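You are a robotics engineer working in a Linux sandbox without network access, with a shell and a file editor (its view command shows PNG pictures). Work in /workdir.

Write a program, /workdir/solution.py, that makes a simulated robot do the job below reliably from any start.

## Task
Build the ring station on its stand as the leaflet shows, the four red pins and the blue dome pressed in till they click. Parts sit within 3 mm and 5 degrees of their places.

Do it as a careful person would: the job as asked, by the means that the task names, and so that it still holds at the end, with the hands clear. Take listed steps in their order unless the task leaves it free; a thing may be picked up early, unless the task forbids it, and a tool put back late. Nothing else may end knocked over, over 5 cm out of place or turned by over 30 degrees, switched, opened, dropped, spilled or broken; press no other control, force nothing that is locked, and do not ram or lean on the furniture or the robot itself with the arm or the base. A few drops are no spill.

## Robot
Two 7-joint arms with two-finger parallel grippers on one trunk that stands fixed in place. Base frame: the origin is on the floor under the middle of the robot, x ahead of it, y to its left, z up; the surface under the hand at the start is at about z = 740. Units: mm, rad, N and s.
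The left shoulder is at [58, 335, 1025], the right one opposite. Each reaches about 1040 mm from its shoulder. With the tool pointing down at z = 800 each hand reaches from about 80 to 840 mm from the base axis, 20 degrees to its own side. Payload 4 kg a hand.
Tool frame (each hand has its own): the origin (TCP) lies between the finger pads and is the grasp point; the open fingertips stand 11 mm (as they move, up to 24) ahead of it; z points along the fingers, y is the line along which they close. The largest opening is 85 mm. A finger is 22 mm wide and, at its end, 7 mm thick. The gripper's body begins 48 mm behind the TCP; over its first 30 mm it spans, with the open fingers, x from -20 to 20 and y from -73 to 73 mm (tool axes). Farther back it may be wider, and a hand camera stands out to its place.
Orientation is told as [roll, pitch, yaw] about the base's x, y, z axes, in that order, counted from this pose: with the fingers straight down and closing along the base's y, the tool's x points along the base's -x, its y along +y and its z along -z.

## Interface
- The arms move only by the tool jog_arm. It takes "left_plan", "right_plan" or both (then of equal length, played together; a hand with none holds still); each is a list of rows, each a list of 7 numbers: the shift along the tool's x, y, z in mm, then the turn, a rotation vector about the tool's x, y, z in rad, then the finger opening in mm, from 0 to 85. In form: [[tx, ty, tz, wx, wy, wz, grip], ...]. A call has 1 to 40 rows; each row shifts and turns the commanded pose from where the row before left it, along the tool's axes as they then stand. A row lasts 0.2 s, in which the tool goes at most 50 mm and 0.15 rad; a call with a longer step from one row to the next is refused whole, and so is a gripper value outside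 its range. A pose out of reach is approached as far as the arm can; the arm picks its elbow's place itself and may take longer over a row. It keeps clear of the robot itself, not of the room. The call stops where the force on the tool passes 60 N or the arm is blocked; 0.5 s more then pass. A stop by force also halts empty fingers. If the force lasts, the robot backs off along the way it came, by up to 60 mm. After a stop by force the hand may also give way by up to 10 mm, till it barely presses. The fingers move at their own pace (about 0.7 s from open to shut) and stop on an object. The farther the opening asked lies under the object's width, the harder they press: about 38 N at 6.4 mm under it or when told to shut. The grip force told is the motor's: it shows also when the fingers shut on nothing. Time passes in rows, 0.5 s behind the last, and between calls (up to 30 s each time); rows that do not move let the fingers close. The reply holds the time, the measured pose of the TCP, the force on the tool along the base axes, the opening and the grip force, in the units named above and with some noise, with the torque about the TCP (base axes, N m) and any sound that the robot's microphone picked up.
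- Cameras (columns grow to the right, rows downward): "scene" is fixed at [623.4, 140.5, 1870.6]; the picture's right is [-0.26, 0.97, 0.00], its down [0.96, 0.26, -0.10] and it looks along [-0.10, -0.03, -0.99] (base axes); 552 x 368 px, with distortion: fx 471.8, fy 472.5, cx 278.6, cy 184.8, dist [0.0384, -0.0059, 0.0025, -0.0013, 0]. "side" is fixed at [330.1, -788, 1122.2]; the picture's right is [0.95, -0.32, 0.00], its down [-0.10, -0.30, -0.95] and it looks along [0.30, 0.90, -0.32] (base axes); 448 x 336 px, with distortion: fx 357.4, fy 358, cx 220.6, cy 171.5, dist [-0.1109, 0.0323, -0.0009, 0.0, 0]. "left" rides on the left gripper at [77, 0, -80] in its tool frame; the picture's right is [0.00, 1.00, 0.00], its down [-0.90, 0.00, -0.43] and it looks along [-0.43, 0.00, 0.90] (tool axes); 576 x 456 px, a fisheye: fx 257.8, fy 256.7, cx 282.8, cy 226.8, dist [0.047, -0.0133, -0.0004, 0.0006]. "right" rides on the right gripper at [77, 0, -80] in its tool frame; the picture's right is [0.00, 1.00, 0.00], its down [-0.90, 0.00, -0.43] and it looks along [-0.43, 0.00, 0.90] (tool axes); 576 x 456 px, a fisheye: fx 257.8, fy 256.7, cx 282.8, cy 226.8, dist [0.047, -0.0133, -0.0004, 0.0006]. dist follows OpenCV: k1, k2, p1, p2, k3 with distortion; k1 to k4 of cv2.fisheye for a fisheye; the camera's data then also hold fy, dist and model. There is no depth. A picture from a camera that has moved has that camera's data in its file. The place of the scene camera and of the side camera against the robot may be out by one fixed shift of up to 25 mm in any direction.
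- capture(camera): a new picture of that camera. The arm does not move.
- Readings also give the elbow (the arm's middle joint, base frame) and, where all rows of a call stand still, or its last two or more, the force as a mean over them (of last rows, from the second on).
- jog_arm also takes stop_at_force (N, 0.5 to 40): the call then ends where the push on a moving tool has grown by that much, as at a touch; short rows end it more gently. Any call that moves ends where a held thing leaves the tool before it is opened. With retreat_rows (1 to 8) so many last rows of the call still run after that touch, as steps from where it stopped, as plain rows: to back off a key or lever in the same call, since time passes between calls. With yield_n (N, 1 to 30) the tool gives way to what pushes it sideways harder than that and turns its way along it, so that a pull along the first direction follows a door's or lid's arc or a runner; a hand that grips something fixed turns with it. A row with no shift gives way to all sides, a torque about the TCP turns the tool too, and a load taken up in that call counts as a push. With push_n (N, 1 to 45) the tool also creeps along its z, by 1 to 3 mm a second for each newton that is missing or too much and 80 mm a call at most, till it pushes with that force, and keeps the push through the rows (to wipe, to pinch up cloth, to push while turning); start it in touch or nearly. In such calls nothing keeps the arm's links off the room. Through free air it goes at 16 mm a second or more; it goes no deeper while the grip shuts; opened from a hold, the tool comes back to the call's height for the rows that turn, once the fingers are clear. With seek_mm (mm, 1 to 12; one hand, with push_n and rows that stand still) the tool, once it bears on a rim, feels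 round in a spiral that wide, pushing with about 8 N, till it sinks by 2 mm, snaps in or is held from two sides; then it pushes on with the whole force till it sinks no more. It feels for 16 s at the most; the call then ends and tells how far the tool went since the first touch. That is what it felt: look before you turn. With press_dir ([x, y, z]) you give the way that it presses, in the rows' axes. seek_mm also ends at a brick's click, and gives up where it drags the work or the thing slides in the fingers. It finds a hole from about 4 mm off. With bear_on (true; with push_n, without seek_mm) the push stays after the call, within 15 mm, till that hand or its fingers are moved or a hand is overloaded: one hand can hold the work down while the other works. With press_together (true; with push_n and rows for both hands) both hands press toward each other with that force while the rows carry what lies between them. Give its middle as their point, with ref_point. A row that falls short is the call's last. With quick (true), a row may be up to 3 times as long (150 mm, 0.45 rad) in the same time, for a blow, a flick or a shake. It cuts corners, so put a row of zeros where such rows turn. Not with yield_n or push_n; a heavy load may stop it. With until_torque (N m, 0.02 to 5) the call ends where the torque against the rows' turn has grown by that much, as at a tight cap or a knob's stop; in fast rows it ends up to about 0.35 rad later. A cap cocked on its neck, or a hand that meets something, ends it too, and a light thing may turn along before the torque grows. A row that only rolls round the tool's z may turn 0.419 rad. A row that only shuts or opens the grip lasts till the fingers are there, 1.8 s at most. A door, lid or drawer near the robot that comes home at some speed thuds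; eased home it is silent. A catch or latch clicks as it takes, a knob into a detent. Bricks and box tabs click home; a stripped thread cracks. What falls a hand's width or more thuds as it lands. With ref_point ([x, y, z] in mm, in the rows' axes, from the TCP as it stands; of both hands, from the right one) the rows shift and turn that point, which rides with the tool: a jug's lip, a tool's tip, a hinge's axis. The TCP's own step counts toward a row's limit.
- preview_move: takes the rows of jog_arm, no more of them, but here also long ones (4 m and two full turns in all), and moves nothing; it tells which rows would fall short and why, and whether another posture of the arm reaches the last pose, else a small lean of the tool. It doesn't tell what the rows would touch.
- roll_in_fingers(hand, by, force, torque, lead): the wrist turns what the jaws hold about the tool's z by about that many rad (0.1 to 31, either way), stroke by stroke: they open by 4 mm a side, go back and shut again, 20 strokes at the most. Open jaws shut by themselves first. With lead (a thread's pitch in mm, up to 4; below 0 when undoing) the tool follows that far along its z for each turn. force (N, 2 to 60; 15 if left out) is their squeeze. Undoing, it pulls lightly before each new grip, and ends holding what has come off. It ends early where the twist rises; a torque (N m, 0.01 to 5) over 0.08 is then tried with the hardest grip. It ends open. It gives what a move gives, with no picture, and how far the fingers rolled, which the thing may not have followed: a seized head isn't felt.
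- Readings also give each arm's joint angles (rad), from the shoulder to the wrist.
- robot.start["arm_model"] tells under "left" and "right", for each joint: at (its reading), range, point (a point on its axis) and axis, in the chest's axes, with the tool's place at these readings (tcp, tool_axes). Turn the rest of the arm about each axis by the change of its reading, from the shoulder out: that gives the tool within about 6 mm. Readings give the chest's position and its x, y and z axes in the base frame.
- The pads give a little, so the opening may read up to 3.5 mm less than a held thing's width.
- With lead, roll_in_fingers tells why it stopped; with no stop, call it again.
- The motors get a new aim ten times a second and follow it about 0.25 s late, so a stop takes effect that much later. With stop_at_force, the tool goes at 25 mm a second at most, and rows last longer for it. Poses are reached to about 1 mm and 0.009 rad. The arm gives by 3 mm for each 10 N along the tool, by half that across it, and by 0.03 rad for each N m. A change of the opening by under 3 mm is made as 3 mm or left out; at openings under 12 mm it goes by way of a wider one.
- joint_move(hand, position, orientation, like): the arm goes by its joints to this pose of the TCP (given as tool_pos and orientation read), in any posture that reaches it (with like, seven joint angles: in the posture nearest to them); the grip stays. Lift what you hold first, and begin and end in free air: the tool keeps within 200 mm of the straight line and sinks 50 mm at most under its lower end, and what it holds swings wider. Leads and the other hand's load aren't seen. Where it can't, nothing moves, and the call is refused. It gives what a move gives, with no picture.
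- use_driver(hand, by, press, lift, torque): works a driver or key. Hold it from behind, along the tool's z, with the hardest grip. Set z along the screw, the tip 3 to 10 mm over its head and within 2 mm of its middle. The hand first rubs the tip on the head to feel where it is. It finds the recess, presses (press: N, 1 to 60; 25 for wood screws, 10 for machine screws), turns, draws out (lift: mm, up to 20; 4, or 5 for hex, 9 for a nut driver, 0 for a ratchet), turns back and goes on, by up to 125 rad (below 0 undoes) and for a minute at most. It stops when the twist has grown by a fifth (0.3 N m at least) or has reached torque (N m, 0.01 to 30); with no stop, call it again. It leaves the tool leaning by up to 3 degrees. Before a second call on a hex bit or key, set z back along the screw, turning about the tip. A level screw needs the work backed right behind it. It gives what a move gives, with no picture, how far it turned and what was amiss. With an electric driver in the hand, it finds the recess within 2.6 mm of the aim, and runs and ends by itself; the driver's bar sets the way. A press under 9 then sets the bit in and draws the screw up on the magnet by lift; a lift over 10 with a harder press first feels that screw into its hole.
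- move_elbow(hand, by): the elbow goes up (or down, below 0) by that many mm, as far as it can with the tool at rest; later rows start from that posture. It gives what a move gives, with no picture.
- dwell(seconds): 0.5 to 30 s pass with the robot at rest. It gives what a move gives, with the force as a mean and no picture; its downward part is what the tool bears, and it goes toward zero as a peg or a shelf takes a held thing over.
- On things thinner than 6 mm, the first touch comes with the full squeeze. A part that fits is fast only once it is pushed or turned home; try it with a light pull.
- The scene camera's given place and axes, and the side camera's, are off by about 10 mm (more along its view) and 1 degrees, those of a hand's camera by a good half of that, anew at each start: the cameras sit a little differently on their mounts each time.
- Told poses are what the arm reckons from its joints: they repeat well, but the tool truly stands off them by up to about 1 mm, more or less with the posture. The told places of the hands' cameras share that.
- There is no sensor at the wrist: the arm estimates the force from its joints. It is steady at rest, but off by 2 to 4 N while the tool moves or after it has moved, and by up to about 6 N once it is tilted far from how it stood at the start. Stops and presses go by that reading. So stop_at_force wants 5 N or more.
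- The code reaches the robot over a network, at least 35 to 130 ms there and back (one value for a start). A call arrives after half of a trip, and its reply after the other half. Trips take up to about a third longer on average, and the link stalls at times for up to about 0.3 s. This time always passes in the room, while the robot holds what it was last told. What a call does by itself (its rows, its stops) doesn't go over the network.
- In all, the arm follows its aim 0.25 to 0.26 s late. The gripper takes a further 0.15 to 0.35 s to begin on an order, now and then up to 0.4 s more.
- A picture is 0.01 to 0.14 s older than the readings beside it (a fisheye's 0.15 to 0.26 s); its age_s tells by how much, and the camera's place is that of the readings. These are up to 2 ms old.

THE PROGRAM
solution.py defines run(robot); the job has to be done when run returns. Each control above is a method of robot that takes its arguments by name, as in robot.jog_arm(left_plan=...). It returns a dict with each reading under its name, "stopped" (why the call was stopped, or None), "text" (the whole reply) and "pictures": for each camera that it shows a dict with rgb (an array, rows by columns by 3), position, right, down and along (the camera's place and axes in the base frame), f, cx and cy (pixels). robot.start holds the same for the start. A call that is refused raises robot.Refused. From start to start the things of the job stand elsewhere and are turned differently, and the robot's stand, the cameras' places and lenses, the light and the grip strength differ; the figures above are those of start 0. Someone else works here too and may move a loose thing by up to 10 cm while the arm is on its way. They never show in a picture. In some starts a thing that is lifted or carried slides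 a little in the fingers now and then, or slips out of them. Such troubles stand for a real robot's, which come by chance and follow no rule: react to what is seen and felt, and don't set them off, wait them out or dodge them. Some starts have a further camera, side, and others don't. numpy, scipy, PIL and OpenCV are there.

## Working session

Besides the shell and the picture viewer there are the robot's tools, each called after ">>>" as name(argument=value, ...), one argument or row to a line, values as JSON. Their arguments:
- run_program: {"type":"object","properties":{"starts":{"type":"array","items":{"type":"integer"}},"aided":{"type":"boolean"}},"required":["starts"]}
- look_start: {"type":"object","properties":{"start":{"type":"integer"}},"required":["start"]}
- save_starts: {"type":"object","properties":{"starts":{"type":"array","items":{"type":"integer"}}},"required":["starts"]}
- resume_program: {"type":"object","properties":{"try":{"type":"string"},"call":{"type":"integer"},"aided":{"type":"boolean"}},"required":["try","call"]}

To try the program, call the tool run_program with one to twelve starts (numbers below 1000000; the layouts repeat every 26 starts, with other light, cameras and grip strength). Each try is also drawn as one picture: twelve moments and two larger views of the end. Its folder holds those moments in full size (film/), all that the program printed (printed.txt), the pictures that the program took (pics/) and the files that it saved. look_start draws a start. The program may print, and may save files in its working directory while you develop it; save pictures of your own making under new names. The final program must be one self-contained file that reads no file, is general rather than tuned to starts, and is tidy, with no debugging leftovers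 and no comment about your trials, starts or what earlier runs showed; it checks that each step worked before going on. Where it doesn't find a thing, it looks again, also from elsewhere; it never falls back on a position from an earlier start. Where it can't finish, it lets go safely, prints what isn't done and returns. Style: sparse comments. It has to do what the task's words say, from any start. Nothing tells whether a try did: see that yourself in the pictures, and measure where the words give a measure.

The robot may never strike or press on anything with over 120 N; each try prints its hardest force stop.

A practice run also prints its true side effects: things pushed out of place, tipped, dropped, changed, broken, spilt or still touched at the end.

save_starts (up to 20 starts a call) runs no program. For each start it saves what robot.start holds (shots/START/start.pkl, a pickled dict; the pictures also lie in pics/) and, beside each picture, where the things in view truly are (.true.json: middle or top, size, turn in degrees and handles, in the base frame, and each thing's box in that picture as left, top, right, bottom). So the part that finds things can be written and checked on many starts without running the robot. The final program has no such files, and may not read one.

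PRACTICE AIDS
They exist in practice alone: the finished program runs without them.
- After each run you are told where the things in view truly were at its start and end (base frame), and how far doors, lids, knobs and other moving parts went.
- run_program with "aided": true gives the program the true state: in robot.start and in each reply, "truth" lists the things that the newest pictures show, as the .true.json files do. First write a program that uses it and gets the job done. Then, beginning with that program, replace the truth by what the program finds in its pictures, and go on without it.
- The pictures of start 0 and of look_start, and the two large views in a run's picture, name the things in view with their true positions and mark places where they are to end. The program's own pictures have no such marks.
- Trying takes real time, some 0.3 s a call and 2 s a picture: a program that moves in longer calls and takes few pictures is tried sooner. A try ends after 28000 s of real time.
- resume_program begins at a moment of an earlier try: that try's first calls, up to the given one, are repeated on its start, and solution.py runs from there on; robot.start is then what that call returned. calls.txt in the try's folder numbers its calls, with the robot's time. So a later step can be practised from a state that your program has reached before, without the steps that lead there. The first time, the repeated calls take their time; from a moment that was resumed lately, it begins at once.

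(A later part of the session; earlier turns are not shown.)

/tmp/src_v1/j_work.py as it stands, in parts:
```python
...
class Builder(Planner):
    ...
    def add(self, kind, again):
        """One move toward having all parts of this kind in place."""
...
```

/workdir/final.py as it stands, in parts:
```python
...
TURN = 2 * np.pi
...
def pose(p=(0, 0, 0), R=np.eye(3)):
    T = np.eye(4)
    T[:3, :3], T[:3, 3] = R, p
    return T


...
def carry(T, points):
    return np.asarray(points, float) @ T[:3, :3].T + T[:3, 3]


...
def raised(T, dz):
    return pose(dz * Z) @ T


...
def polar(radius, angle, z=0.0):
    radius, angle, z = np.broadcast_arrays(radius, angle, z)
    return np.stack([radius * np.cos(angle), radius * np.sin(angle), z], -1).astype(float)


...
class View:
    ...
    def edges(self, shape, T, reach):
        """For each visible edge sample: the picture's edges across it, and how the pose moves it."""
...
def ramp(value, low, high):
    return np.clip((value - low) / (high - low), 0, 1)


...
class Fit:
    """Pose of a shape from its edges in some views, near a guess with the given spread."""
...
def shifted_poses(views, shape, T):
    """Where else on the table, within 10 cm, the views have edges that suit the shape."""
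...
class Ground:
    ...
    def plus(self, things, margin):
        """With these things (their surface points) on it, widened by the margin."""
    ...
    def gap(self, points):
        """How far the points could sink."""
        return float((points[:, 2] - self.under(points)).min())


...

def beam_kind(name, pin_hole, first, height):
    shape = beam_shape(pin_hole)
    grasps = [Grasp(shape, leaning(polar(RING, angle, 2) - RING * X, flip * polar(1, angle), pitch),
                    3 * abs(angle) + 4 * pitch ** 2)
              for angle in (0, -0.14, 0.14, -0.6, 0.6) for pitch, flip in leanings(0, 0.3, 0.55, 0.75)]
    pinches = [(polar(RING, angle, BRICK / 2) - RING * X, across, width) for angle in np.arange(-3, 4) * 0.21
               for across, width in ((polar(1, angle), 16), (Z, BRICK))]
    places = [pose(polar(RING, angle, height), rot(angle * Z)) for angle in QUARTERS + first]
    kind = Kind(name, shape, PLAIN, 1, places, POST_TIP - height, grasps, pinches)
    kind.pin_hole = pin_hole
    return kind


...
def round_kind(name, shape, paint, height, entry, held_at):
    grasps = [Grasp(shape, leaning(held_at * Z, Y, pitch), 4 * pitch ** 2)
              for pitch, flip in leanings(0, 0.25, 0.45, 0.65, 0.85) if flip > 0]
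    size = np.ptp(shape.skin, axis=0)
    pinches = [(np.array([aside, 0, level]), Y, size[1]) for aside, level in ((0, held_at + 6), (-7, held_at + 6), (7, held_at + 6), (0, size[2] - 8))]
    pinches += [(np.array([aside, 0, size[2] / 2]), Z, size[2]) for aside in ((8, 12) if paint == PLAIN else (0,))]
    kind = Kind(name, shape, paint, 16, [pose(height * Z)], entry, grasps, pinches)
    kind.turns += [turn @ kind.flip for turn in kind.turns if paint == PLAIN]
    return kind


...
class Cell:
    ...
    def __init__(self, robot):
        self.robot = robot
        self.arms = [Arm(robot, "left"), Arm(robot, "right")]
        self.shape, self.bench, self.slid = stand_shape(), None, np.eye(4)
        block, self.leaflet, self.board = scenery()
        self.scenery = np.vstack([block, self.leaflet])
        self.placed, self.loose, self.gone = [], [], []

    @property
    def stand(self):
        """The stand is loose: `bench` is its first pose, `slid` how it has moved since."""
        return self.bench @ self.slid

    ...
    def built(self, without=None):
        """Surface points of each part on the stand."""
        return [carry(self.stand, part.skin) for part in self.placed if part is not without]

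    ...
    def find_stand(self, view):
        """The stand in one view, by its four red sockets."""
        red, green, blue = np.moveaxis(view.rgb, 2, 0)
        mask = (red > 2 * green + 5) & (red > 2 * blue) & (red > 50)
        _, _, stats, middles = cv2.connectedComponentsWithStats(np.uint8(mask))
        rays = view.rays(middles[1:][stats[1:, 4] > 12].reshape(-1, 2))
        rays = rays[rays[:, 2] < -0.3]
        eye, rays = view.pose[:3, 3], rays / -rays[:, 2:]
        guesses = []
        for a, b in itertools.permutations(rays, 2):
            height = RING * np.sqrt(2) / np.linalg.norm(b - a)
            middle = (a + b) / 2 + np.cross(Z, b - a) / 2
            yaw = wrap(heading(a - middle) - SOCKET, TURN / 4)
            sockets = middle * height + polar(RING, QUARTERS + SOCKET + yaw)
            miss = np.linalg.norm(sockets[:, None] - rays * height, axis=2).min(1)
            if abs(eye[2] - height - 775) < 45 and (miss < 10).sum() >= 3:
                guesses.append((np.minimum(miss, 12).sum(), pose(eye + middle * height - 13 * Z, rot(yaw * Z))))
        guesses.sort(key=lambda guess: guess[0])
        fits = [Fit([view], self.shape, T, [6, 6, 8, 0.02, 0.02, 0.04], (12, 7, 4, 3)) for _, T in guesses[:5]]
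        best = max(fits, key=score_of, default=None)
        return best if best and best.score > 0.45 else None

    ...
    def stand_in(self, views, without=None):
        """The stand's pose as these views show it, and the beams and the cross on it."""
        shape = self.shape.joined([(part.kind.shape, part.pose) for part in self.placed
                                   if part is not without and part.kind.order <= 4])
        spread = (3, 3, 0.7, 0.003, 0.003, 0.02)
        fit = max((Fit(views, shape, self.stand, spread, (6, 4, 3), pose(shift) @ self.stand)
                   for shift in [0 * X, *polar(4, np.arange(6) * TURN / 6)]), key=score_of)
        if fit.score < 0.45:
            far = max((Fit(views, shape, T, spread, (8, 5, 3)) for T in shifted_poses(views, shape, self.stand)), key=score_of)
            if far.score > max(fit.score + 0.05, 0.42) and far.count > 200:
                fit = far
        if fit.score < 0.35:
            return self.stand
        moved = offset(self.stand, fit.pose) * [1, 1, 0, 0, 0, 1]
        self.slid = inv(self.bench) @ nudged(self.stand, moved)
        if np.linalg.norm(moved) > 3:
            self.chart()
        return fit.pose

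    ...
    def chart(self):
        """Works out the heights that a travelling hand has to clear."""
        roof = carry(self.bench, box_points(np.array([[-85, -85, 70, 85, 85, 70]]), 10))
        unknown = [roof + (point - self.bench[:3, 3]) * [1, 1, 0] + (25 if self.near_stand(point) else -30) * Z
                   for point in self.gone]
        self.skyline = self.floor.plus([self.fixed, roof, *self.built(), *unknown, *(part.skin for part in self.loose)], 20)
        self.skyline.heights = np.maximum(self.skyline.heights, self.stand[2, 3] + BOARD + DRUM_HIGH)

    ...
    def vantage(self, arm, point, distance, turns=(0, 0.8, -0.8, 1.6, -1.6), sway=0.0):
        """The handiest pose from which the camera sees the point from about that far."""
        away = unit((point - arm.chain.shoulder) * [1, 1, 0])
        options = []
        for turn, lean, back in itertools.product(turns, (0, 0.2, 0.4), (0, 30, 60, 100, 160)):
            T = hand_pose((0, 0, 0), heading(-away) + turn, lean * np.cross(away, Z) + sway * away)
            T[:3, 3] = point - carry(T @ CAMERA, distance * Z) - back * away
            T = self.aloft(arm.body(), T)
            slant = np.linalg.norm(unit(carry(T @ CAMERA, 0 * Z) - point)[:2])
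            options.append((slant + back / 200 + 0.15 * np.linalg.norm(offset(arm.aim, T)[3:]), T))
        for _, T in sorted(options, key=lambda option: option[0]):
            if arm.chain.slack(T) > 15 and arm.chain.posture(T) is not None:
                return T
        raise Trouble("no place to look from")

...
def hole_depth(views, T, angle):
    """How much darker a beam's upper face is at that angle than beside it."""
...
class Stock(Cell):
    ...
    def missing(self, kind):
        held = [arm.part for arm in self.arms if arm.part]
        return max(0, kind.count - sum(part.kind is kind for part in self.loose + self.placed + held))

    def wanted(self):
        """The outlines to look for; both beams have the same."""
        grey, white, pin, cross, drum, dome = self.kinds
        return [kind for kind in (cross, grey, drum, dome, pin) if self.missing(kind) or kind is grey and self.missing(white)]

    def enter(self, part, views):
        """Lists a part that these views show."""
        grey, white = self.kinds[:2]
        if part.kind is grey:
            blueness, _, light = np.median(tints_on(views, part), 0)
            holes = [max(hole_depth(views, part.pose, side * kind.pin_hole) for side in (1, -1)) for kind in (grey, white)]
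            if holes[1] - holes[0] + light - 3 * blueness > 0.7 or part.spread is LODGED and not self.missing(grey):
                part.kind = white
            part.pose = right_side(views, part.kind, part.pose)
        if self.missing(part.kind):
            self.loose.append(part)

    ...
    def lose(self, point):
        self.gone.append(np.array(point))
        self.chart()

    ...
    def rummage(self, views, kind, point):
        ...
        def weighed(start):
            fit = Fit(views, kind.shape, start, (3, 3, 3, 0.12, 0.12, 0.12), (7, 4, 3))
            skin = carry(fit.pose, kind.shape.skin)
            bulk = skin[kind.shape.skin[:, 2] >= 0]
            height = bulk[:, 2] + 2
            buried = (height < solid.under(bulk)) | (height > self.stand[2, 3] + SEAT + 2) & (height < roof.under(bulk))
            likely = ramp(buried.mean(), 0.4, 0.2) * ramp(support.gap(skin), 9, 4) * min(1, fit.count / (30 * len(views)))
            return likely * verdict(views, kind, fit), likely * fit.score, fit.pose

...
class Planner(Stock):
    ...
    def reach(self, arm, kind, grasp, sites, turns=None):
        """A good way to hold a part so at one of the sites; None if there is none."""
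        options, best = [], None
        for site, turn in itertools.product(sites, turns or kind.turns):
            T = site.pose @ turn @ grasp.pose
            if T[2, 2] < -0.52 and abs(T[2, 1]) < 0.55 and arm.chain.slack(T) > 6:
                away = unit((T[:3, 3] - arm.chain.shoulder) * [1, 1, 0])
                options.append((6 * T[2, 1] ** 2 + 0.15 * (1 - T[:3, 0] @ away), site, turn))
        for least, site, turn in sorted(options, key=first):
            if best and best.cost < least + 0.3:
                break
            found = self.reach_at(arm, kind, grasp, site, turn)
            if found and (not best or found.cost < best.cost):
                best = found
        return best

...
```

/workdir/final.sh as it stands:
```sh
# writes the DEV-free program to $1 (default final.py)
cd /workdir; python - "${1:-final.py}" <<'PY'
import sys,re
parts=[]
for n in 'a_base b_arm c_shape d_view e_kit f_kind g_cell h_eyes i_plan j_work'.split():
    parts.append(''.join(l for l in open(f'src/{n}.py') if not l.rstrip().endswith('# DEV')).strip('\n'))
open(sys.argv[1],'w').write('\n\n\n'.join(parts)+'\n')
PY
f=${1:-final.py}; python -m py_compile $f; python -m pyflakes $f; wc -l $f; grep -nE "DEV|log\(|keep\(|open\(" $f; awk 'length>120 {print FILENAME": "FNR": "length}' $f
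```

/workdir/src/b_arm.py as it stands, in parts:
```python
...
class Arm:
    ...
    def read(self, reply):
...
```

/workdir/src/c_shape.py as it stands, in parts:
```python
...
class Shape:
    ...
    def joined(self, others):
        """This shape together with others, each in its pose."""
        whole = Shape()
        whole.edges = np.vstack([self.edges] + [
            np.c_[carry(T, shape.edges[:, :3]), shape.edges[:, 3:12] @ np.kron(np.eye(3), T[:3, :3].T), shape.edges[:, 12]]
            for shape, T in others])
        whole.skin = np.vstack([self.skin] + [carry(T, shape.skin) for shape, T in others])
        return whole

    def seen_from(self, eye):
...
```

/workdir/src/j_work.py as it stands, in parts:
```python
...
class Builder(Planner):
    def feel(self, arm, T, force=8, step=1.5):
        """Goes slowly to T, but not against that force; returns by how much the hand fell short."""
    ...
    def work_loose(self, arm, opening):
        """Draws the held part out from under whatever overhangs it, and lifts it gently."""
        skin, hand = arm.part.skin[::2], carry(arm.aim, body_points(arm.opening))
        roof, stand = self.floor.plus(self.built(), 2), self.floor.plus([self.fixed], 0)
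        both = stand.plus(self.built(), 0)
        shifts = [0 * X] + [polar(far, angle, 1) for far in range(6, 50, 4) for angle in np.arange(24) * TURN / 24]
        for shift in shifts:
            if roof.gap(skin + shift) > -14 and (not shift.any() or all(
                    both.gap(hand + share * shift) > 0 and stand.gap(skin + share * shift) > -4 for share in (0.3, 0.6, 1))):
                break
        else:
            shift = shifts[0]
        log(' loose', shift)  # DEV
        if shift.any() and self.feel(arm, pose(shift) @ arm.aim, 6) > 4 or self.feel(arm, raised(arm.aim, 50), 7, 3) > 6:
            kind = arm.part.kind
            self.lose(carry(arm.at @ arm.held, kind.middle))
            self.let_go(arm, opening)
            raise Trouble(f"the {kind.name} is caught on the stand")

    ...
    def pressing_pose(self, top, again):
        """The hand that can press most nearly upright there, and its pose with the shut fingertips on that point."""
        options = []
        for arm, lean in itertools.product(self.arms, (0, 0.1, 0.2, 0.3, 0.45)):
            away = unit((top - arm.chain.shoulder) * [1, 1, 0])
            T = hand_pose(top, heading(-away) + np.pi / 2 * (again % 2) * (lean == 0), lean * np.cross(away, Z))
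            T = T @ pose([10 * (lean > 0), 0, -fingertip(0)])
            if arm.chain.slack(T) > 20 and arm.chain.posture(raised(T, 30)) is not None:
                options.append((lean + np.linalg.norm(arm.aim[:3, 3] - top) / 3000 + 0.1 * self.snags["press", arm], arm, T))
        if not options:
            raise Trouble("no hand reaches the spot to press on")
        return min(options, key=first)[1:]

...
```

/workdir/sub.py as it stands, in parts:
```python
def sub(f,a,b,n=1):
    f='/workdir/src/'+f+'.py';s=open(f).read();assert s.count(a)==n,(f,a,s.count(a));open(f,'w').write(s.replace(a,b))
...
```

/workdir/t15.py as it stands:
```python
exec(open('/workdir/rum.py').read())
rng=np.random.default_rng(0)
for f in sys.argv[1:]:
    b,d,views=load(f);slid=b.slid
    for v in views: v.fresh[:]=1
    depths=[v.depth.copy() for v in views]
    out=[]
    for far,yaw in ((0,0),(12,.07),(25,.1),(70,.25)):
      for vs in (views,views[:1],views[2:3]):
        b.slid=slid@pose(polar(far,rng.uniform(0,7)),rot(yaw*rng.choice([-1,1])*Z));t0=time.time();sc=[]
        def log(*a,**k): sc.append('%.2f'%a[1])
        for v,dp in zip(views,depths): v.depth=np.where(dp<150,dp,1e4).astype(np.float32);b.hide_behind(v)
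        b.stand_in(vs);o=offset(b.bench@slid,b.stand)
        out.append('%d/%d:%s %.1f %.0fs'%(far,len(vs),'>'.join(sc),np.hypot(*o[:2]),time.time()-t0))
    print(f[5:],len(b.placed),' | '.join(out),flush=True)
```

```bash
cd /workdir; cat > /tmp/e14.py <<'EOF'
import sys,re;sys.path.insert(0,'/workdir')
from sub import sub
sub('c_shape','''        whole.edges = np.vstack([self.edges] + [
            np.c_[carry(T, shape.edges[:, :3]), shape.edges[:, 3:12] @ np.kron(np.eye(3), T[:3, :3].T), shape.edges[:, 12]]
            for shape, T in others])
        whole.skin = np.vstack([self.skin] + [carry(T, shape.skin) for shape, T in others])
        return whole
''','''        for shape, T in [(self, np.eye(4)), *others]:
            places, *vectors, sharp = np.split(shape.edges, [3, 6, 9, 12], axis=1)
            moved = np.hstack([carry(T, places), *(vector @ T[:3, :3].T for vector in vectors), sharp])
            whole.edges, whole.skin = np.vstack([whole.edges, moved]), np.vstack([whole.skin, carry(T, shape.skin)])
        return whole
''')
s=open('/workdir/src/c_shape.py').read()
s=re.sub(r'\bfirst\b','one',s);s=re.sub(r'\bsecond\b','other',s);open('/workdir/src/c_shape.py','w').write(s)
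sub('f_kind','def beam_kind(name, pin_hole, first, height):','def beam_kind(name, pin_hole, bearing, height):')
sub('f_kind','QUARTERS + first]','QUARTERS + bearing]')
sub('f_kind','''    pinches = [(np.array([aside, 0, level]), Y, size[1]) for aside, level in ((0, held_at + 6), (-7, held_at + 6), (7, held_at + 6), (0, size[2] - 8))]
''','''    middles = [(aside, 0, held_at + 6) for aside in (0, -7, 7)] + [(0, 0, size[2] - 8)]
    pinches = [(np.array(middle), Y, size[1]) for middle in middles]
''')
sub('g_cell','''            far = max((Fit(views, shape, T, spread, (8, 5, 3)) for T in shifted_poses(views, shape, self.stand)), key=score_of)
''','''            guesses = shifted_poses(views, shape, self.stand)
            far = max((Fit(views, shape, T, spread, (8, 5, 3)) for T in guesses), key=score_of)
''')
sub('g_cell','''        self.skyline = self.floor.plus([self.fixed, roof, *self.built(), *unknown, *(part.skin for part in self.loose)], 20)
''','''        lying = [part.skin for part in self.loose]
        self.skyline = self.floor.plus([self.fixed, roof, *self.built(), *lying, *unknown], 20)
''')
sub('g_cell','sorted(options, key=lambda option: option[0])','sorted(options, key=first)')
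sub('g_cell','guesses.sort(key=lambda guess: guess[0])','guesses.sort(key=first)')
sub('g_cell','''        self.placed, self.loose, self.gone = [], [], []
''','''        self.placed, self.loose, self.gone = [], [], []
        self.floor = self.skyline = None
''')
sub('h_eyes','''        return [kind for kind in (cross, grey, drum, dome, pin) if self.missing(kind) or kind is grey and self.missing(white)]
''','''        return [kind for kind in (cross, grey, drum, dome, pin)
                if self.missing(kind) or kind is grey and self.missing(white)]
''')
sub('h_eyes','''            holes = [max(hole_depth(views, part.pose, side * kind.pin_hole) for side in (1, -1)) for kind in (grey, white)]
''','''            holes = [max(hole_depth(views, part.pose, side * kind.pin_hole) for side in (1, -1))
                     for kind in (grey, white)]
''')
sub('h_eyes','''            likely = ramp(buried.mean(), 0.4, 0.2) * ramp(support.gap(skin), 9, 4) * min(1, fit.count / (30 * len(views)))
''','''            shown = min(1, fit.count / (30 * len(views)))
            likely = shown * ramp(buried.mean(), 0.4, 0.2) * ramp(support.gap(skin), 9, 4)
''')
s=open('/workdir/src/j_work.py').read()
a=s.index('        shifts = [0 * X] + [polar(far');b=s.index('            kind = arm.part.kind\n            self.lose(')
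s=s[:a]+'''
        def frees(shift):
            way = shift * np.array([[0.3], [0.6], [1]]) if shift.any() else []
            return roof.gap(skin + shift) > -14 and all(both.gap(hand + v) > 0 and stand.gap(skin + v) > -4 for v in way)

        shifts = [0 * X] + [polar(far, angle, 1) for far in range(6, 50, 4) for angle in np.arange(24) * TURN / 24]
        shift = next(filter(frees, shifts), shifts[0])
        log(' loose', shift)  # DEV
        caught = shift.any() and self.feel(arm, pose(shift) @ arm.aim, 6) > 4
        if caught or self.feel(arm, raised(arm.aim, 50), 7, 3) > 6:
'''+s[b:]
s=s.replace('''                options.append((lean + np.linalg.norm(arm.aim[:3, 3] - top) / 3000 + 0.1 * self.snags["press", arm], arm, T))
''','''                cost = lean + np.linalg.norm(arm.aim[:3, 3] - top) / 3000 + 0.1 * self.snags["press", arm]
                options.append((cost, arm, T))
''')
s=s.replace('''            return roof.gap(skin + shift) > -14 and all(both.gap(hand + v) > 0 and stand.gap(skin + v) > -4 for v in way)
''','''            return (roof.gap(skin + shift) > -14
                    and all(both.gap(hand + v) > 0 and stand.gap(skin + v) > -4 for v in way))
''')
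open('/workdir/src/j_work.py','w').write(s)
EOF
python /tmp/e14.py; sed -i 's/python -m pyflakes \$f;/python lint.py $f;/' final.sh; cat > lint.py <<'EOF'
import ast,sys,builtins,re,symtable
src=open(sys.argv[1]).read();tree=ast.parse(src)
words=re.findall(r'[A-Za-z_]\w*',src)
from collections import Counter
c=Counter(words);defs=set()
for n in ast.walk(tree):
    if isinstance(n,(ast.FunctionDef,ast.ClassDef)): defs.add(n.name)
    if isinstance(n,ast.Name) and isinstance(n.ctx,ast.Store): defs.add(n.id)
    if isinstance(n,ast.Attribute) and isinstance(n.ctx,ast.Store): defs.add(n.attr)
    if isinstance(n,ast.arg): defs.add(n.arg)
    if isinstance(n,ast.alias): defs.add(n.asname or n.name)
print('once:',[d for d in defs if c[d]<2])
top=symtable.symtable(src,'x','exec');G={s.get_name() for s in top.get_symbols() if s.is_assigned() or s.is_imported() or s.is_namespace()}
def walk(t):
    for s in t.get_symbols():
        if t is not top and s.is_global() and s.get_name() not in G and not hasattr(builtins,s.get_name()): print('undefined',s.get_name(),t.get_name())
    for k in t.get_children(): walk(k)
walk(top)
for f in ast.walk(tree):
    if isinstance(f,ast.FunctionDef):
        st={n.id for n in ast.walk(f) if isinstance(n,ast.Name) and isinstance(n.ctx,ast.Store)}|{a.arg for a in f.args.args}
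        ld={n.id for n in ast.walk(f) if isinstance(n,ast.Name) and isinstance(n.ctx,ast.Load)}
        u=st-ld-{'_','self'}
        if u: print('unused',f.name,u)
EOF
sh final.sh; sh build.sh; python t15.py runs/020_start113/rum_790.pkl; cat drops.json
```

```text
once: ['squeeze', 'run']
unused shifted_poses {'row'}
unused plan {'cost'}
1924 final.py
407:        red, green, blue = np.log(sample(self.rgb, pixels) + 8).T
2014 solution.py
020_start113/rum_790.pkl 9 0/4:0.76 0.0 1s | 0/1:0.73 0.1 0s | 0/1:0.78 0.0 0s | 12/4:0.27>0.71 0.0 6s | 12/1:0.38>0.72 0.2 2s | 12/1:0.33>0.70 0.0 2s | 25/4:0.17>0.66 0.0 6s | 25/1:0.22>0.65 0.1 2s | 25/1:0.19>0.64 0.1 2s | 70/4:0.09>0.65 0.0 7s | 70/1:0.12>0.63 0.1 2s | 70/1:0.12>0.64 0.0 2s
{}
```

```bash
cd /workdir && ls && cat final.sh && cat build.sh && cat drops.json && wc -l src/*
```

```text
__pycache__
base.py
build.sh
crop.py
devlib.py
drops.json
dset.py
final.py
final.sh
geo1.py
geo2.py
geo3.py
geo4.py
geo5.py
geo6.py
geolib.py
ks.py
lg.sh
lint.py
log.txt
mont.py
pics
resume.txt
rs.sh
rum.py
runs
shots
sim.py
solution.py
src
src_bak_ctx5
st.sh
start0
sto.sh
sub.py
t1.py
t10.py
t11.py
t12.py
t13.py
t14.py
t15.py
t2.py
t3.py
t4.py
t5.py
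t6.py
t7.py
t8.py
t9.py
tr.py
v
vset.py
why.py
# writes the DEV-free program to $1 (default final.py)
cd /workdir; python - "${1:-final.py}" <<'PY'
import sys,re
parts=[]
for n in 'a_base b_arm c_shape d_view e_kit f_kind g_cell h_eyes i_plan j_work'.split():
    parts.append(''.join(l for l in open(f'src/{n}.py') if not l.rstrip().endswith('# DEV')).strip('\n'))
open(sys.argv[1],'w').write('\n\n\n'.join(parts)+'\n')
PY
f=${1:-final.py}; python -m py_compile $f; python lint.py $f; wc -l $f; grep -nE "DEV|log\(|keep\(|open\(" $f; awk 'length>120 {print FILENAME": "FNR": "length}' $f
cd /workdir && cat src/a_base.py src/dev.py src/b_arm.py src/c_shape.py src/d_view.py src/e_kit.py src/f_kind.py src/g_cell.py src/h_eyes.py src/i_plan.py src/j_work.py > solution.py && python -m py_compile solution.py && python -m pyflakes solution.py 2>/dev/null; wc -l solution.py
{}
    94 src/a_base.py
   155 src/b_arm.py
    95 src/c_shape.py
   194 src/d_view.py
    51 src/dev.py
   148 src/e_kit.py
   144 src/f_kind.py
   241 src/g_cell.py
   372 src/h_eyes.py
   193 src/i_plan.py
   327 src/j_work.py
    40 src/run_data.py
    18 src/run_t.py
  2072 total
```

```bash
cd /workdir && sh final.sh && sed -n 1,520p final.py
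```

```text
once: ['squeeze', 'run']
unused shifted_poses {'row'}
unused plan {'cost'}
1924 final.py
407:        red, green, blue = np.log(sample(self.rgb, pixels) + 8).T
"""Builds the ring station: grey ring, white ring, pins, spoke cross, drum, dome."""
import collections
import functools
import itertools

import cv2
import numpy as np
from scipy.ndimage import map_coordinates
from scipy.optimize import least_squares
from scipy.spatial.transform import Rotation

X, Y, Z = np.eye(3)
DOWN = np.diag([-1.0, 1.0, -1.0])
TURN = 2 * np.pi


class Trouble(Exception):
    """A step did not work."""


# ---------------------------------------------------------------- poses

def unit(v):
    v = np.asarray(v, float)
    return v / np.maximum(np.linalg.norm(v, axis=-1, keepdims=True), 1e-12)


def rot(v):
    return cv2.Rodrigues(np.asarray(v, float))[0]


def rotvec(R):
    return Rotation.from_matrix(R).as_rotvec()


def pose(p=(0, 0, 0), R=np.eye(3)):
    T = np.eye(4)
    T[:3, :3], T[:3, 3] = R, p
    return T


def spin(v):
    return pose(R=rot(v))


def inv(T):
    return pose(-T[:3, :3].T @ T[:3, 3], T[:3, :3].T)


def carry(T, points):
    return np.asarray(points, float) @ T[:3, :3].T + T[:3, 3]


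def nudged(T, d):
    """T shifted by d[:3] and turned by d[3:] about its origin, in the outer axes."""
    return pose(T[:3, 3] + d[:3], rot(d[3:6]) @ T[:3, :3])


def offset(A, B):
    return np.r_[B[:3, 3] - A[:3, 3], rotvec(B[:3, :3] @ A[:3, :3].T)]


def between(A, B, step=40.0):
    """Poses from A (left out) to B, near enough to each other for one row each."""
    d = offset(A, B)
    n = int(np.ceil(max(np.linalg.norm(d[:3]) / step, np.linalg.norm(d[3:]) / 0.1) - 1e-3))
    return [nudged(A, d * (i + 1) / n) for i in range(n)]


def raised(T, dz):
    return pose(dz * Z) @ T


def heading(v):
    return np.arctan2(v[1], v[0])


def wrap(a, period=TURN):
    return (a + period / 2) % period - period / 2


def polar(radius, angle, z=0.0):
    radius, angle, z = np.broadcast_arrays(radius, angle, z)
    return np.stack([radius * np.cos(angle), radius * np.sin(angle), z], -1).astype(float)


def first(pair):
    return pair[0]


def hand_pose(p, yaw=0.0, lean=(0, 0, 0)):
    return pose(p, rot(lean) @ rot(yaw * Z) @ DOWN)


# ---------------------------------------------------------------- arms

class Chain:
    """Kinematics of one arm."""

    def __init__(self, model, chest):
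        self.at = np.array(model["at"])
        self.limit = np.array(model["range"])
        self.point = np.array(model["point"]) + chest
        self.axis = unit(model["axis"])
        self.tool = pose(np.array(model["tcp"]) + chest, np.array(model["tool_axes"]).T)
        self.shoulder, elbow, wrist = self.point[[1, 3, 5]]
        self.span = np.linalg.norm(elbow - self.shoulder) + np.linalg.norm(wrist - elbow)
        self.wrist = carry(inv(self.tool), wrist)

    def forward(self, q):
        R, t, axes, points = np.eye(3), np.zeros(3), [], []
        for axis, point, angle in zip(self.axis, self.point, q - self.at):
            axes.append(R @ axis)
            points.append(R @ point + t)
            step = rot(axes[-1] * angle)
            R, t = step @ R, step @ (t - points[-1]) + points[-1]
        T = pose(t, R) @ self.tool
        return T, np.vstack([np.cross(axes, T[:3, 3] - np.array(points)).T, np.transpose(axes)])

    def slack(self, T):
        """How much farther the wrist could go from the shoulder."""
        return self.span - np.linalg.norm(carry(T, self.wrist) - self.shoulder)

    def drawn_in(self, T):
        """T, shifted toward the shoulder if it is out of reach."""
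        back = unit((self.shoulder - carry(T, self.wrist)) * [1, 1, 0])
        return pose(1.15 * max(0, 7 - self.slack(T)) * back) @ T

    def solve(self, T, swivel):
        q = np.array([0, 0.8, swivel, 1.2, 0, 1.1, 0])
        q[0] = heading(carry(T, self.wrist) - self.shoulder) * self.axis[0, 2]
        now, J = self.forward(q)
        q[6] = offset(now, T)[3:] @ J[3:, 6]
        free, weight = [0, 1, 3, 4, 5, 6], np.array([1, 1, 1, 200, 200, 200])
        for _ in range(40):
            now, J = self.forward(q)
            miss = offset(now, T) * weight
            if np.abs(miss).max() < 0.1:
                return wrap(q)
            J = J[:, free] * weight[:, None]
            step = np.linalg.solve(J.T @ J + 20 * np.eye(6), J.T @ miss)
            q[free] += step / max(1, np.abs(step).max() / 0.4)
            q[3] = max(q[3], 0.1)
        return None

    def posture(self, T):
        """Joint angles for T with the elbow high, the wrist bent and room left in every joint."""
        if self.slack(T) < 6:
            return None
        q = self.solve(T, 0)
        room = q is not None and (q > self.limit[:, 0] + 0.2).all() and (q < self.limit[:, 1] - 0.2).all()
        return q if room and q[5] > 0.42 and abs(q[6]) < 2.75 else None


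class Arm:
    def __init__(self, robot, side):
        self.robot, self.side = robot, side
        self.sign = 1 if side == "left" else -1
        start = robot.start
        self.chain = Chain(start["arm_model"][side], np.array(start["chest position"]))
        self.mount, self.stand = np.eye(4), None
        self.grip, self.balance = 85.0, np.zeros(3)
        self.part = self.grasp = self.gripped = self.held = None
        self.read(start)
        self.aim = self.at.copy()

    def read(self, reply):
        def value(name):
            return np.array(reply[f"{self.side}_{name}"], float)
        turn = Rotation.from_euler("xyz", value("orientation")).as_matrix()
        self.at = pose(value("tool_pos"), turn @ DOWN)
        self.force, self.q = value("contact_force"), value("joint angles")
        self.opening, self.squeeze = float(value("opening")), float(value("gripper_force"))
        self.text, self.stopped = reply["text"], reply.get("stopped")

    def body(self):
        """Points of the hand and of what it holds, in the tool's frame."""
        return body_points(self.opening, self.part and self.part.kind, self.held)

    def jog(self, rows, **options):
        try:
            reply = self.robot.jog_arm(**{self.side + "_plan": rows}, **options)
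        except self.robot.Refused as why:
            raise Trouble(f"a move was refused: {why}") from why
        self.read(reply)
        return reply

    def follow(self, path, rest=0, **options):
        """Goes through the poses; returns False if it was stopped or fell short."""
        self.stopped = None
        for done in range(0, len(path), 36):
            stops = [self.aim] + path[done:done + 36]
            steps = [inv(a) @ b for a, b in zip(stops, stops[1:])]
            rows = [[*step[:3, 3], *rotvec(step[:3, :3]), self.grip] for step in steps]
            reply = self.jog(np.array(rows + [[0] * 6 + [self.grip]] * rest).tolist(), **options)
            short = reply["stopped"] or "out of reach" in self.text
            self.aim = (self.at if short else stops[-1]).copy()
            self.mind_load()
            if short:
                return False
        return True

    def mind_load(self):
        if self.part and (self.opening < 1 or "left the tool" in self.text):
            raise Trouble(f"the {self.part.kind.name} slipped out of the fingers")

    def through(self, *poses):
        return self.follow([P for A, B in zip((self.aim, *poses), poses) for P in between(A, B)])

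    def line(self, T, step=40.0, **options):
        start, d = self.aim, offset(self.aim, T)
        if self.follow(between(start, T, step), **options):
            return True
        share = (self.at[:3, 3] - start[:3, 3]) @ d[:3] / max(d[:3] @ d[:3], 1e-6)
        halt = nudged(start, d * share)
        if np.abs(offset(halt, self.at) / [3, 3, 3, 0.02, 0.02, 0.02]).max() < 1:
            self.aim = halt
        return False

    def shift(self, v, **options):
        return self.line(pose(v) @ self.aim, **options)

    def swing(self, T, q, splits=2):
        """Moves through free air by the joints, into a posture like q; in halves if that is refused."""
        angles = Rotation.from_matrix(T[:3, :3] @ DOWN).as_euler("xyz")
        try:
            self.read(self.robot.joint_move(hand=self.side, position=T[:3, 3].tolist(),
                                            orientation=angles.tolist(), like=q.tolist()))
        except self.robot.Refused:
            middle = (self.q + q) / 2
            return (splits > 0 and self.swing(self.chain.forward(middle)[0], middle, splits - 1)
                    and self.swing(T, q, splits - 1))
        short = self.stopped or np.linalg.norm(offset(T, self.at)[:3]) > 6
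        self.aim = (self.at if short else T).copy()
        self.mind_load()
        return not short

    def fingers(self, opening):
        if opening != self.grip:
            self.grip = float(opening)
            self.jog([[0.0] * 6 + [self.grip]] * 2)

    def pause(self, seconds=0.5):
        self.read(self.robot.dwell(seconds=seconds))


# ---------------------------------------------------------------- shapes

def spaced(a, b, gap):
    """Middles of the pieces of the line a-b."""
    a, b = np.asarray(a, float), np.asarray(b, float)
    n = max(1, round(np.linalg.norm(b - a) / gap))
    return a + np.outer((np.arange(n) + 0.5) / n, b - a)


def circle(radius, n, start=0.0, end=TURN):
    return polar(radius, np.linspace(start, end, n + 1))[:, :2]


def rectangle(x, y):
    return np.array([[-x, -y], [x, -y], [x, y], [-x, y]]) / 2


class Shape:
    """Edge samples (place, direction, both faces' normals, is it sharp) and surface points."""

    def __init__(self, gap=2.0):
        self.gap = gap
        self.edges, self.skin = np.zeros((0, 13)), np.zeros((0, 3))

    def edge(self, places, direction, one, other, sharp):
        columns = np.broadcast_arrays(places, direction, one, other)
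        self.edges = np.vstack([self.edges, np.c_[(*columns, np.full(len(places), sharp))]])

    def ring(self, at, radius, one, other, sharp=True):
        angle = np.linspace(0, TURN, max(12, round(TURN * radius / self.gap)), endpoint=False)
        self.edge(at + polar(radius, angle), polar(1, angle + TURN / 4),
                  polar(one[0], angle, one[1]), polar(other[0], angle, other[1]), sharp)
        return self

    def hole(self, at, radius, facing=1):
        return self.ring(np.array(at, float), radius, (0, facing), (0, facing))

    def lathe(self, profile, at=(0, 0, 0), facets=36):
        """Solid of revolution; the profile (radius, height) runs upward along the outside."""
        profile, at = np.array(profile, float), np.array(at, float)
        ways = unit(np.diff(profile, axis=0))
        normals = ways[:, ::-1] * [1, -1]
        angle = np.linspace(0, TURN, facets, endpoint=False)
        for i, (way, normal) in enumerate(zip(ways, normals)):
            if i:
                self.ring(at + profile[i, 1] * Z, profile[i, 0], normals[i - 1], normal, way @ ways[i - 1] < 0.5)
            for r, z in spaced(profile[i], profile[i + 1], self.gap):
                around = np.linspace(0, TURN, int(TURN * r / self.gap) + 3)
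                self.skin = np.vstack([self.skin, at + polar(r, around, z)])
                if normal[0] > 0.05:
                    self.edge(at + polar(r, angle, z), polar(way[0], angle, way[1]),
                              polar(normal[0], angle - np.pi / facets, normal[1]),
                              polar(normal[0], angle + np.pi / facets, normal[1]), False)
        return self

    def prism(self, outline, low, high):
        """Upright prism over a counter-clockwise outline."""
        corners = np.c_[outline, np.zeros(len(outline))]
        ways = unit(np.roll(corners, -1, 0) - corners)
        normals = np.cross(ways, Z)
        levels = np.linspace(low, high, int((high - low) / self.gap) + 2)
        skin = [self.skin]
        for i, corner in enumerate(corners):
            places = spaced(corner, corners[(i + 1) % len(corners)], self.gap)
            self.edge(places + high * Z, ways[i], normals[i], Z, True)
            self.edge(places + low * Z, ways[i], normals[i], -Z, True)
            if ways[i] @ ways[i - 1] < 0.8:
                self.edge(spaced(corner + low * Z, corner + high * Z, self.gap), Z,
                          normals[i - 1], normals[i], True)
            skin += [places + level * Z for level in levels]
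        grid = itertools.product(*(np.arange(a, b, self.gap) for a, b in zip(outline.min(0), outline.max(0))))
        border = outline.astype(np.float32)
        face = np.array([(*p, 0) for p in grid if cv2.pointPolygonTest(border, p, False) >= 0])
        self.skin = np.vstack(skin + [face + high * Z, face + low * Z])
        return self

    def joined(self, others):
        """This shape together with others, each in its pose."""
        whole = Shape()
        for shape, T in [(self, np.eye(4)), *others]:
            places, *vectors, sharp = np.split(shape.edges, [3, 6, 9, 12], axis=1)
            moved = np.hstack([carry(T, places), *(vector @ T[:3, :3].T for vector in vectors), sharp])
            whole.edges, whole.skin = np.vstack([whole.edges, moved]), np.vstack([whole.skin, carry(T, shape.skin)])
        return whole

    def seen_from(self, eye):
        edges = self.edges
        toward = unit(eye - edges[:, :3])
        one, other = (toward * edges[:, 6:9]).sum(1), (toward * edges[:, 9:12]).sum(1)
        outline = one * other < 0
        crease = (edges[:, 12] > 0) & (one > 0) & (other > 0)
        keep = outline | crease
        return edges[keep, :3], edges[keep, 3:6], outline[keep]


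# ---------------------------------------------------------------- pictures

class View:
    """A hand camera's picture, with the camera's pose."""

    def __init__(self, picture, mount=np.eye(4)):
        axes = np.column_stack([picture[name] for name in ("right", "down", "along")])
        self.told = pose(picture["position"], Rotation.from_matrix(axes).as_matrix())
        self.pose = self.told @ mount
        self.focal = np.array([picture["f"], picture["fy"]])
        self.centre = np.array([picture["cx"], picture["cy"]])
        self.lens = np.r_[np.array(picture["dist"])[::-1], 1]
        self.rgb = cv2.GaussianBlur(picture["rgb"].astype(np.float32), (0, 0), 0.7)
        self.balance = np.zeros(3)
        self.size = np.array(self.rgb.shape[1::-1])
        self.depth = np.full(self.size[::-1] // 2 + 1, 1e4, np.float32)
        self.fresh = np.ones(self.size[::-1], np.float32)
        light = cv2.GaussianBlur(self.rgb.mean(2), (0, 0), 5)[..., None] + 25
        mixed = self.rgb @ np.float32([[0.3, 0.7, 0.4], [0.5, -0.7, 0.4], [0.2, 0, -0.8]])
        self.slopes = [cv2.Sobel(mixed, -1, *way, scale=0.125) / light for way in ((1, 0), (0, 1))]

    def project(self, points):
        p = carry(inv(self.pose), points)
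        radius = np.hypot(p[..., 0], p[..., 1]) + 1e-9
        angle = np.arctan2(radius, p[..., 2])
        bent = angle * np.polyval(self.lens, np.minimum(angle, 1.5) ** 2)
        return p[..., :2] * (bent / radius)[..., None] * self.focal + self.centre

    def rays(self, pixels):
        p = (np.asarray(pixels, float) - self.centre) / self.focal
        angle = bent = np.linalg.norm(p, axis=-1, keepdims=True) + 1e-9
        for _ in range(6):
            angle = bent / np.polyval(self.lens, angle ** 2)
        return np.concatenate([p / bent * np.sin(angle), np.cos(angle)], -1) @ self.pose[:3, :3].T

    def framed(self, pixels):
        inside = ((pixels > 3) & (pixels < self.size - 4)).all(-1)
        return inside & (np.linalg.norm(pixels - self.centre, axis=-1) < 0.485 * self.size[0])

    def depths(self, points, spread=3):
        """Coarse depth picture of surface points."""
        pixels = self.project(points)
        keep = ((pixels > 0) & (pixels < self.size)).all(1)
        column, row = (pixels[keep] // 2).astype(int).T
        depth = np.full_like(self.depth, 1e4)
        np.minimum.at(depth, (row, column), np.linalg.norm(points[keep] - self.pose[:3, 3], axis=1))
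        return cv2.erode(depth, np.ones((spread, spread), np.uint8))

    def cover(self, points, spread=3):
        self.depth = np.minimum(self.depth, self.depths(points, spread))

    def ignore(self, points):
        """Sets aside whatever is drawn on the surface with these points."""
        rows, columns = np.indices(self.fresh.shape) // 2
        self.fresh *= self.depths(points)[rows, columns] == 1e4

    def sees(self, points, depth=None):
        pixels = self.project(points)
        cell = (np.clip(pixels, 0, self.size - 1) // 2).astype(int)
        nearest = (self.depth if depth is None else depth)[cell[..., 1], cell[..., 0]]
        return self.framed(pixels) & (np.linalg.norm(points - self.pose[:3, 3], axis=-1) < nearest + 9)

    def tints(self, points):
        """Blueness, lack of green and brightness at the points or pixels, all as logarithms."""
        pixels = self.project(points) if points.shape[-1] == 3 else points
        red, green, blue = np.log(sample(self.rgb, pixels) + 8).T
        return np.stack([blue - red, (red + blue) / 2 - green, green], -1) - self.balance

    def edges(self, shape, T, reach):
        """For each visible edge sample: the picture's edges across it, and how the pose moves it."""
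        places, ways, outline = shape.seen_from(carry(inv(T), self.pose[:3, 3]))
        places, ways = carry(T, places), ways @ T[:3, :3].T
        keep = self.sees(places, np.minimum(self.depth, self.depths(carry(T, shape.skin)) + 6))
        keep &= np.abs((unit(places - self.pose[:3, 3]) * ways).sum(1)) < 0.95
        keep &= sample(self.fresh, self.project(places)) > 0.5
        if keep.sum() < 3:
            return None
        places, ways, pixels = places[keep], ways[keep], self.project(places[keep])
        moves = np.stack([self.project(places + 0.1 * axis) - pixels for axis in np.eye(3)], -1) * 10
        along = unit(np.einsum("nij,nj->ni", moves, ways))
        across = along[:, ::-1] * [1, -1]
        push = np.einsum("ni,nij->nj", across, moves)
        steps = np.arange(-reach, reach + 1.0)
        line = pixels[:, None] + steps[:, None] * across[:, None]
        du, dv = (sample(slope, line) for slope in self.slopes)
        strong, astray = (np.linalg.norm(du * way[:, None, :1] + dv * way[:, None, 1:], axis=2)
                          for way in (across, along))
        before, middle, after = strong[:, :-2], strong[:, 1:-1], strong[:, 2:]
        peak = (middle > before) & (middle >= after) & (middle > 1.5 * astray[:, 1:-1])
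        found = steps[1:-1] + np.clip((before - after) / (2 * (before + after - 2 * middle) - 1e-9), -0.5, 0.5)
        worth = peak * edge_worth(middle) * sample(self.fresh, line[:, 1:-1])
        best = np.argsort(-worth, axis=1)[:, :4]
        return (np.c_[push, np.cross(places - T[:3, 3], push)], np.take_along_axis(found, best, 1),
                np.take_along_axis(worth, best, 1), outline[keep], carry(inv(T), places))

    def explain(self, shape, T):
        """Sets aside the edges that this known thing accounts for."""
        found = self.edges(shape, T, 2)
        for pixel in self.project(carry(T, found[4])) if found else []:
            cv2.circle(self.fresh, tuple(np.round(pixel * 8).astype(int).tolist()), 14, 0, -1, shift=3)

    def strange_edges(self, paint):
        """Edges of that paint that nothing explains: their rays, their headings if level, their worth."""
        du, dv = self.slopes
        uu, uv, vv = (du * du).sum(2), (du * dv).sum(2), (dv * dv).sum(2)
        strength = np.sqrt((uu + vv) / 2 + np.hypot((uu - vv) / 2, uv))
        rows, columns = np.nonzero(strength * self.fresh > 0.012)
        pixels, strong = np.c_[columns, rows].astype(float), strength[rows, columns]
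        across = polar(1, np.arctan2(2 * uv, uu - vv)[rows, columns] / 2)[:, :2]
        ridge = strong >= np.maximum(sample(strength, pixels + across), sample(strength, pixels - across))
        keep = ridge & self.framed(pixels) & (self.depth[rows // 2, columns // 2] > 160)
        pixels, across, rays = pixels[keep], across[keep], self.rays(pixels[keep])
        painted = np.max([paints(self.tints(pixels + way * across))[:, paint] for way in (-2.5, 2.5)], 0)
        return (rays, level_heading(rays, self.rays(pixels + across[:, ::-1] * [1, -1]) - rays),
                edge_worth(strong[keep]) * painted)


def level_heading(rays, ways):
    """Heading of the level line that looks like a line along `ways`."""
    return heading((ways * rays[..., 2:] - rays * ways[..., 2:]).T)


def edge_worth(strength):
    return strength ** 2 / (strength ** 2 + 0.035 ** 2)


def sample(image, pixels):
    if image.ndim == 3:
        return np.stack([sample(image[..., i], pixels) for i in range(3)], -1)
    return map_coordinates(image, [pixels[..., 1], pixels[..., 0]], order=1, mode="nearest")


def ramp(value, low, high):
    return np.clip((value - low) / (high - low), 0, 1)


def paints(tints):
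    """How grey or white, how red and how blue; the tints count from the plate's."""
    blueness, no_green = tints[..., 0], tints[..., 1]
    return np.stack([ramp(blueness, -0.58, -0.42) * ramp(blueness, 0.5, 0.3) * ramp(abs(no_green), 0.17, 0.09),
                     ramp(no_green, 0.04, 0.16) * ramp(blueness, -0.3, -0.6),
                     ramp(blueness, 0.2, 0.5) * ramp(blueness / 2 + no_green, 0.1, 0.28)], -1)


class Fit:
    """Pose of a shape from its edges in some views, near a guess with the given spread."""

    def __init__(self, views, shape, guess, spread, reaches=(6, 4), start=None):
        self.pose, self.score, self.count = guess if start is None else start, 0.0, 0
        prior = np.diag(np.asarray(spread, float) ** -2) if np.ndim(spread) == 1 else spread
        self.firmness = prior
        for reach in reaches:
            found = [edges for edges in (view.edges(shape, self.pose, reach) for view in views) if edges]
            if not found:
                self.score = 0.0
                return
            J, where, worth, outline, _ = (np.concatenate(part) for part in zip(*found))
            away, step = offset(guess, self.pose), np.zeros(6)
            for width in np.geomspace(reach / 2.5, 0.7, 14):
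                miss = where - (J @ step)[:, None]
                vote = worth * np.exp(-0.5 * (miss / width) ** 2)
                weight = 0.4 * vote / (vote.sum(1, keepdims=True) + 0.3) / max(width, 1) ** 2
                self.firmness = J.T @ (J * weight.sum(1, keepdims=True)) + prior
                step += np.linalg.solve(self.firmness, J.T @ (weight * miss).sum(1) - prior @ (away + step))
            self.pose = nudged(self.pose, step)
            hits = (worth * np.exp(-0.5 * (miss / 0.9) ** 2)).max(1)
            self.score, self.count = float(np.average(hits, weights=1 + outline)), len(hits)


def score_of(fit):
    return fit.score


def shifted_poses(views, shape, T):
    """Where else on the table, within 10 cm, the views have edges that suit the shape."""
    shifts = np.array([(x, y, 0) for x, y in itertools.product(range(-100, 101, 4), repeat=2)], float)
    turned = [T @ spin(yaw * Z) for yaw in np.linspace(-0.4, 0.4, 17)]
    votes = np.zeros((len(turned), len(shifts)))
    for view in views[::2]:
```

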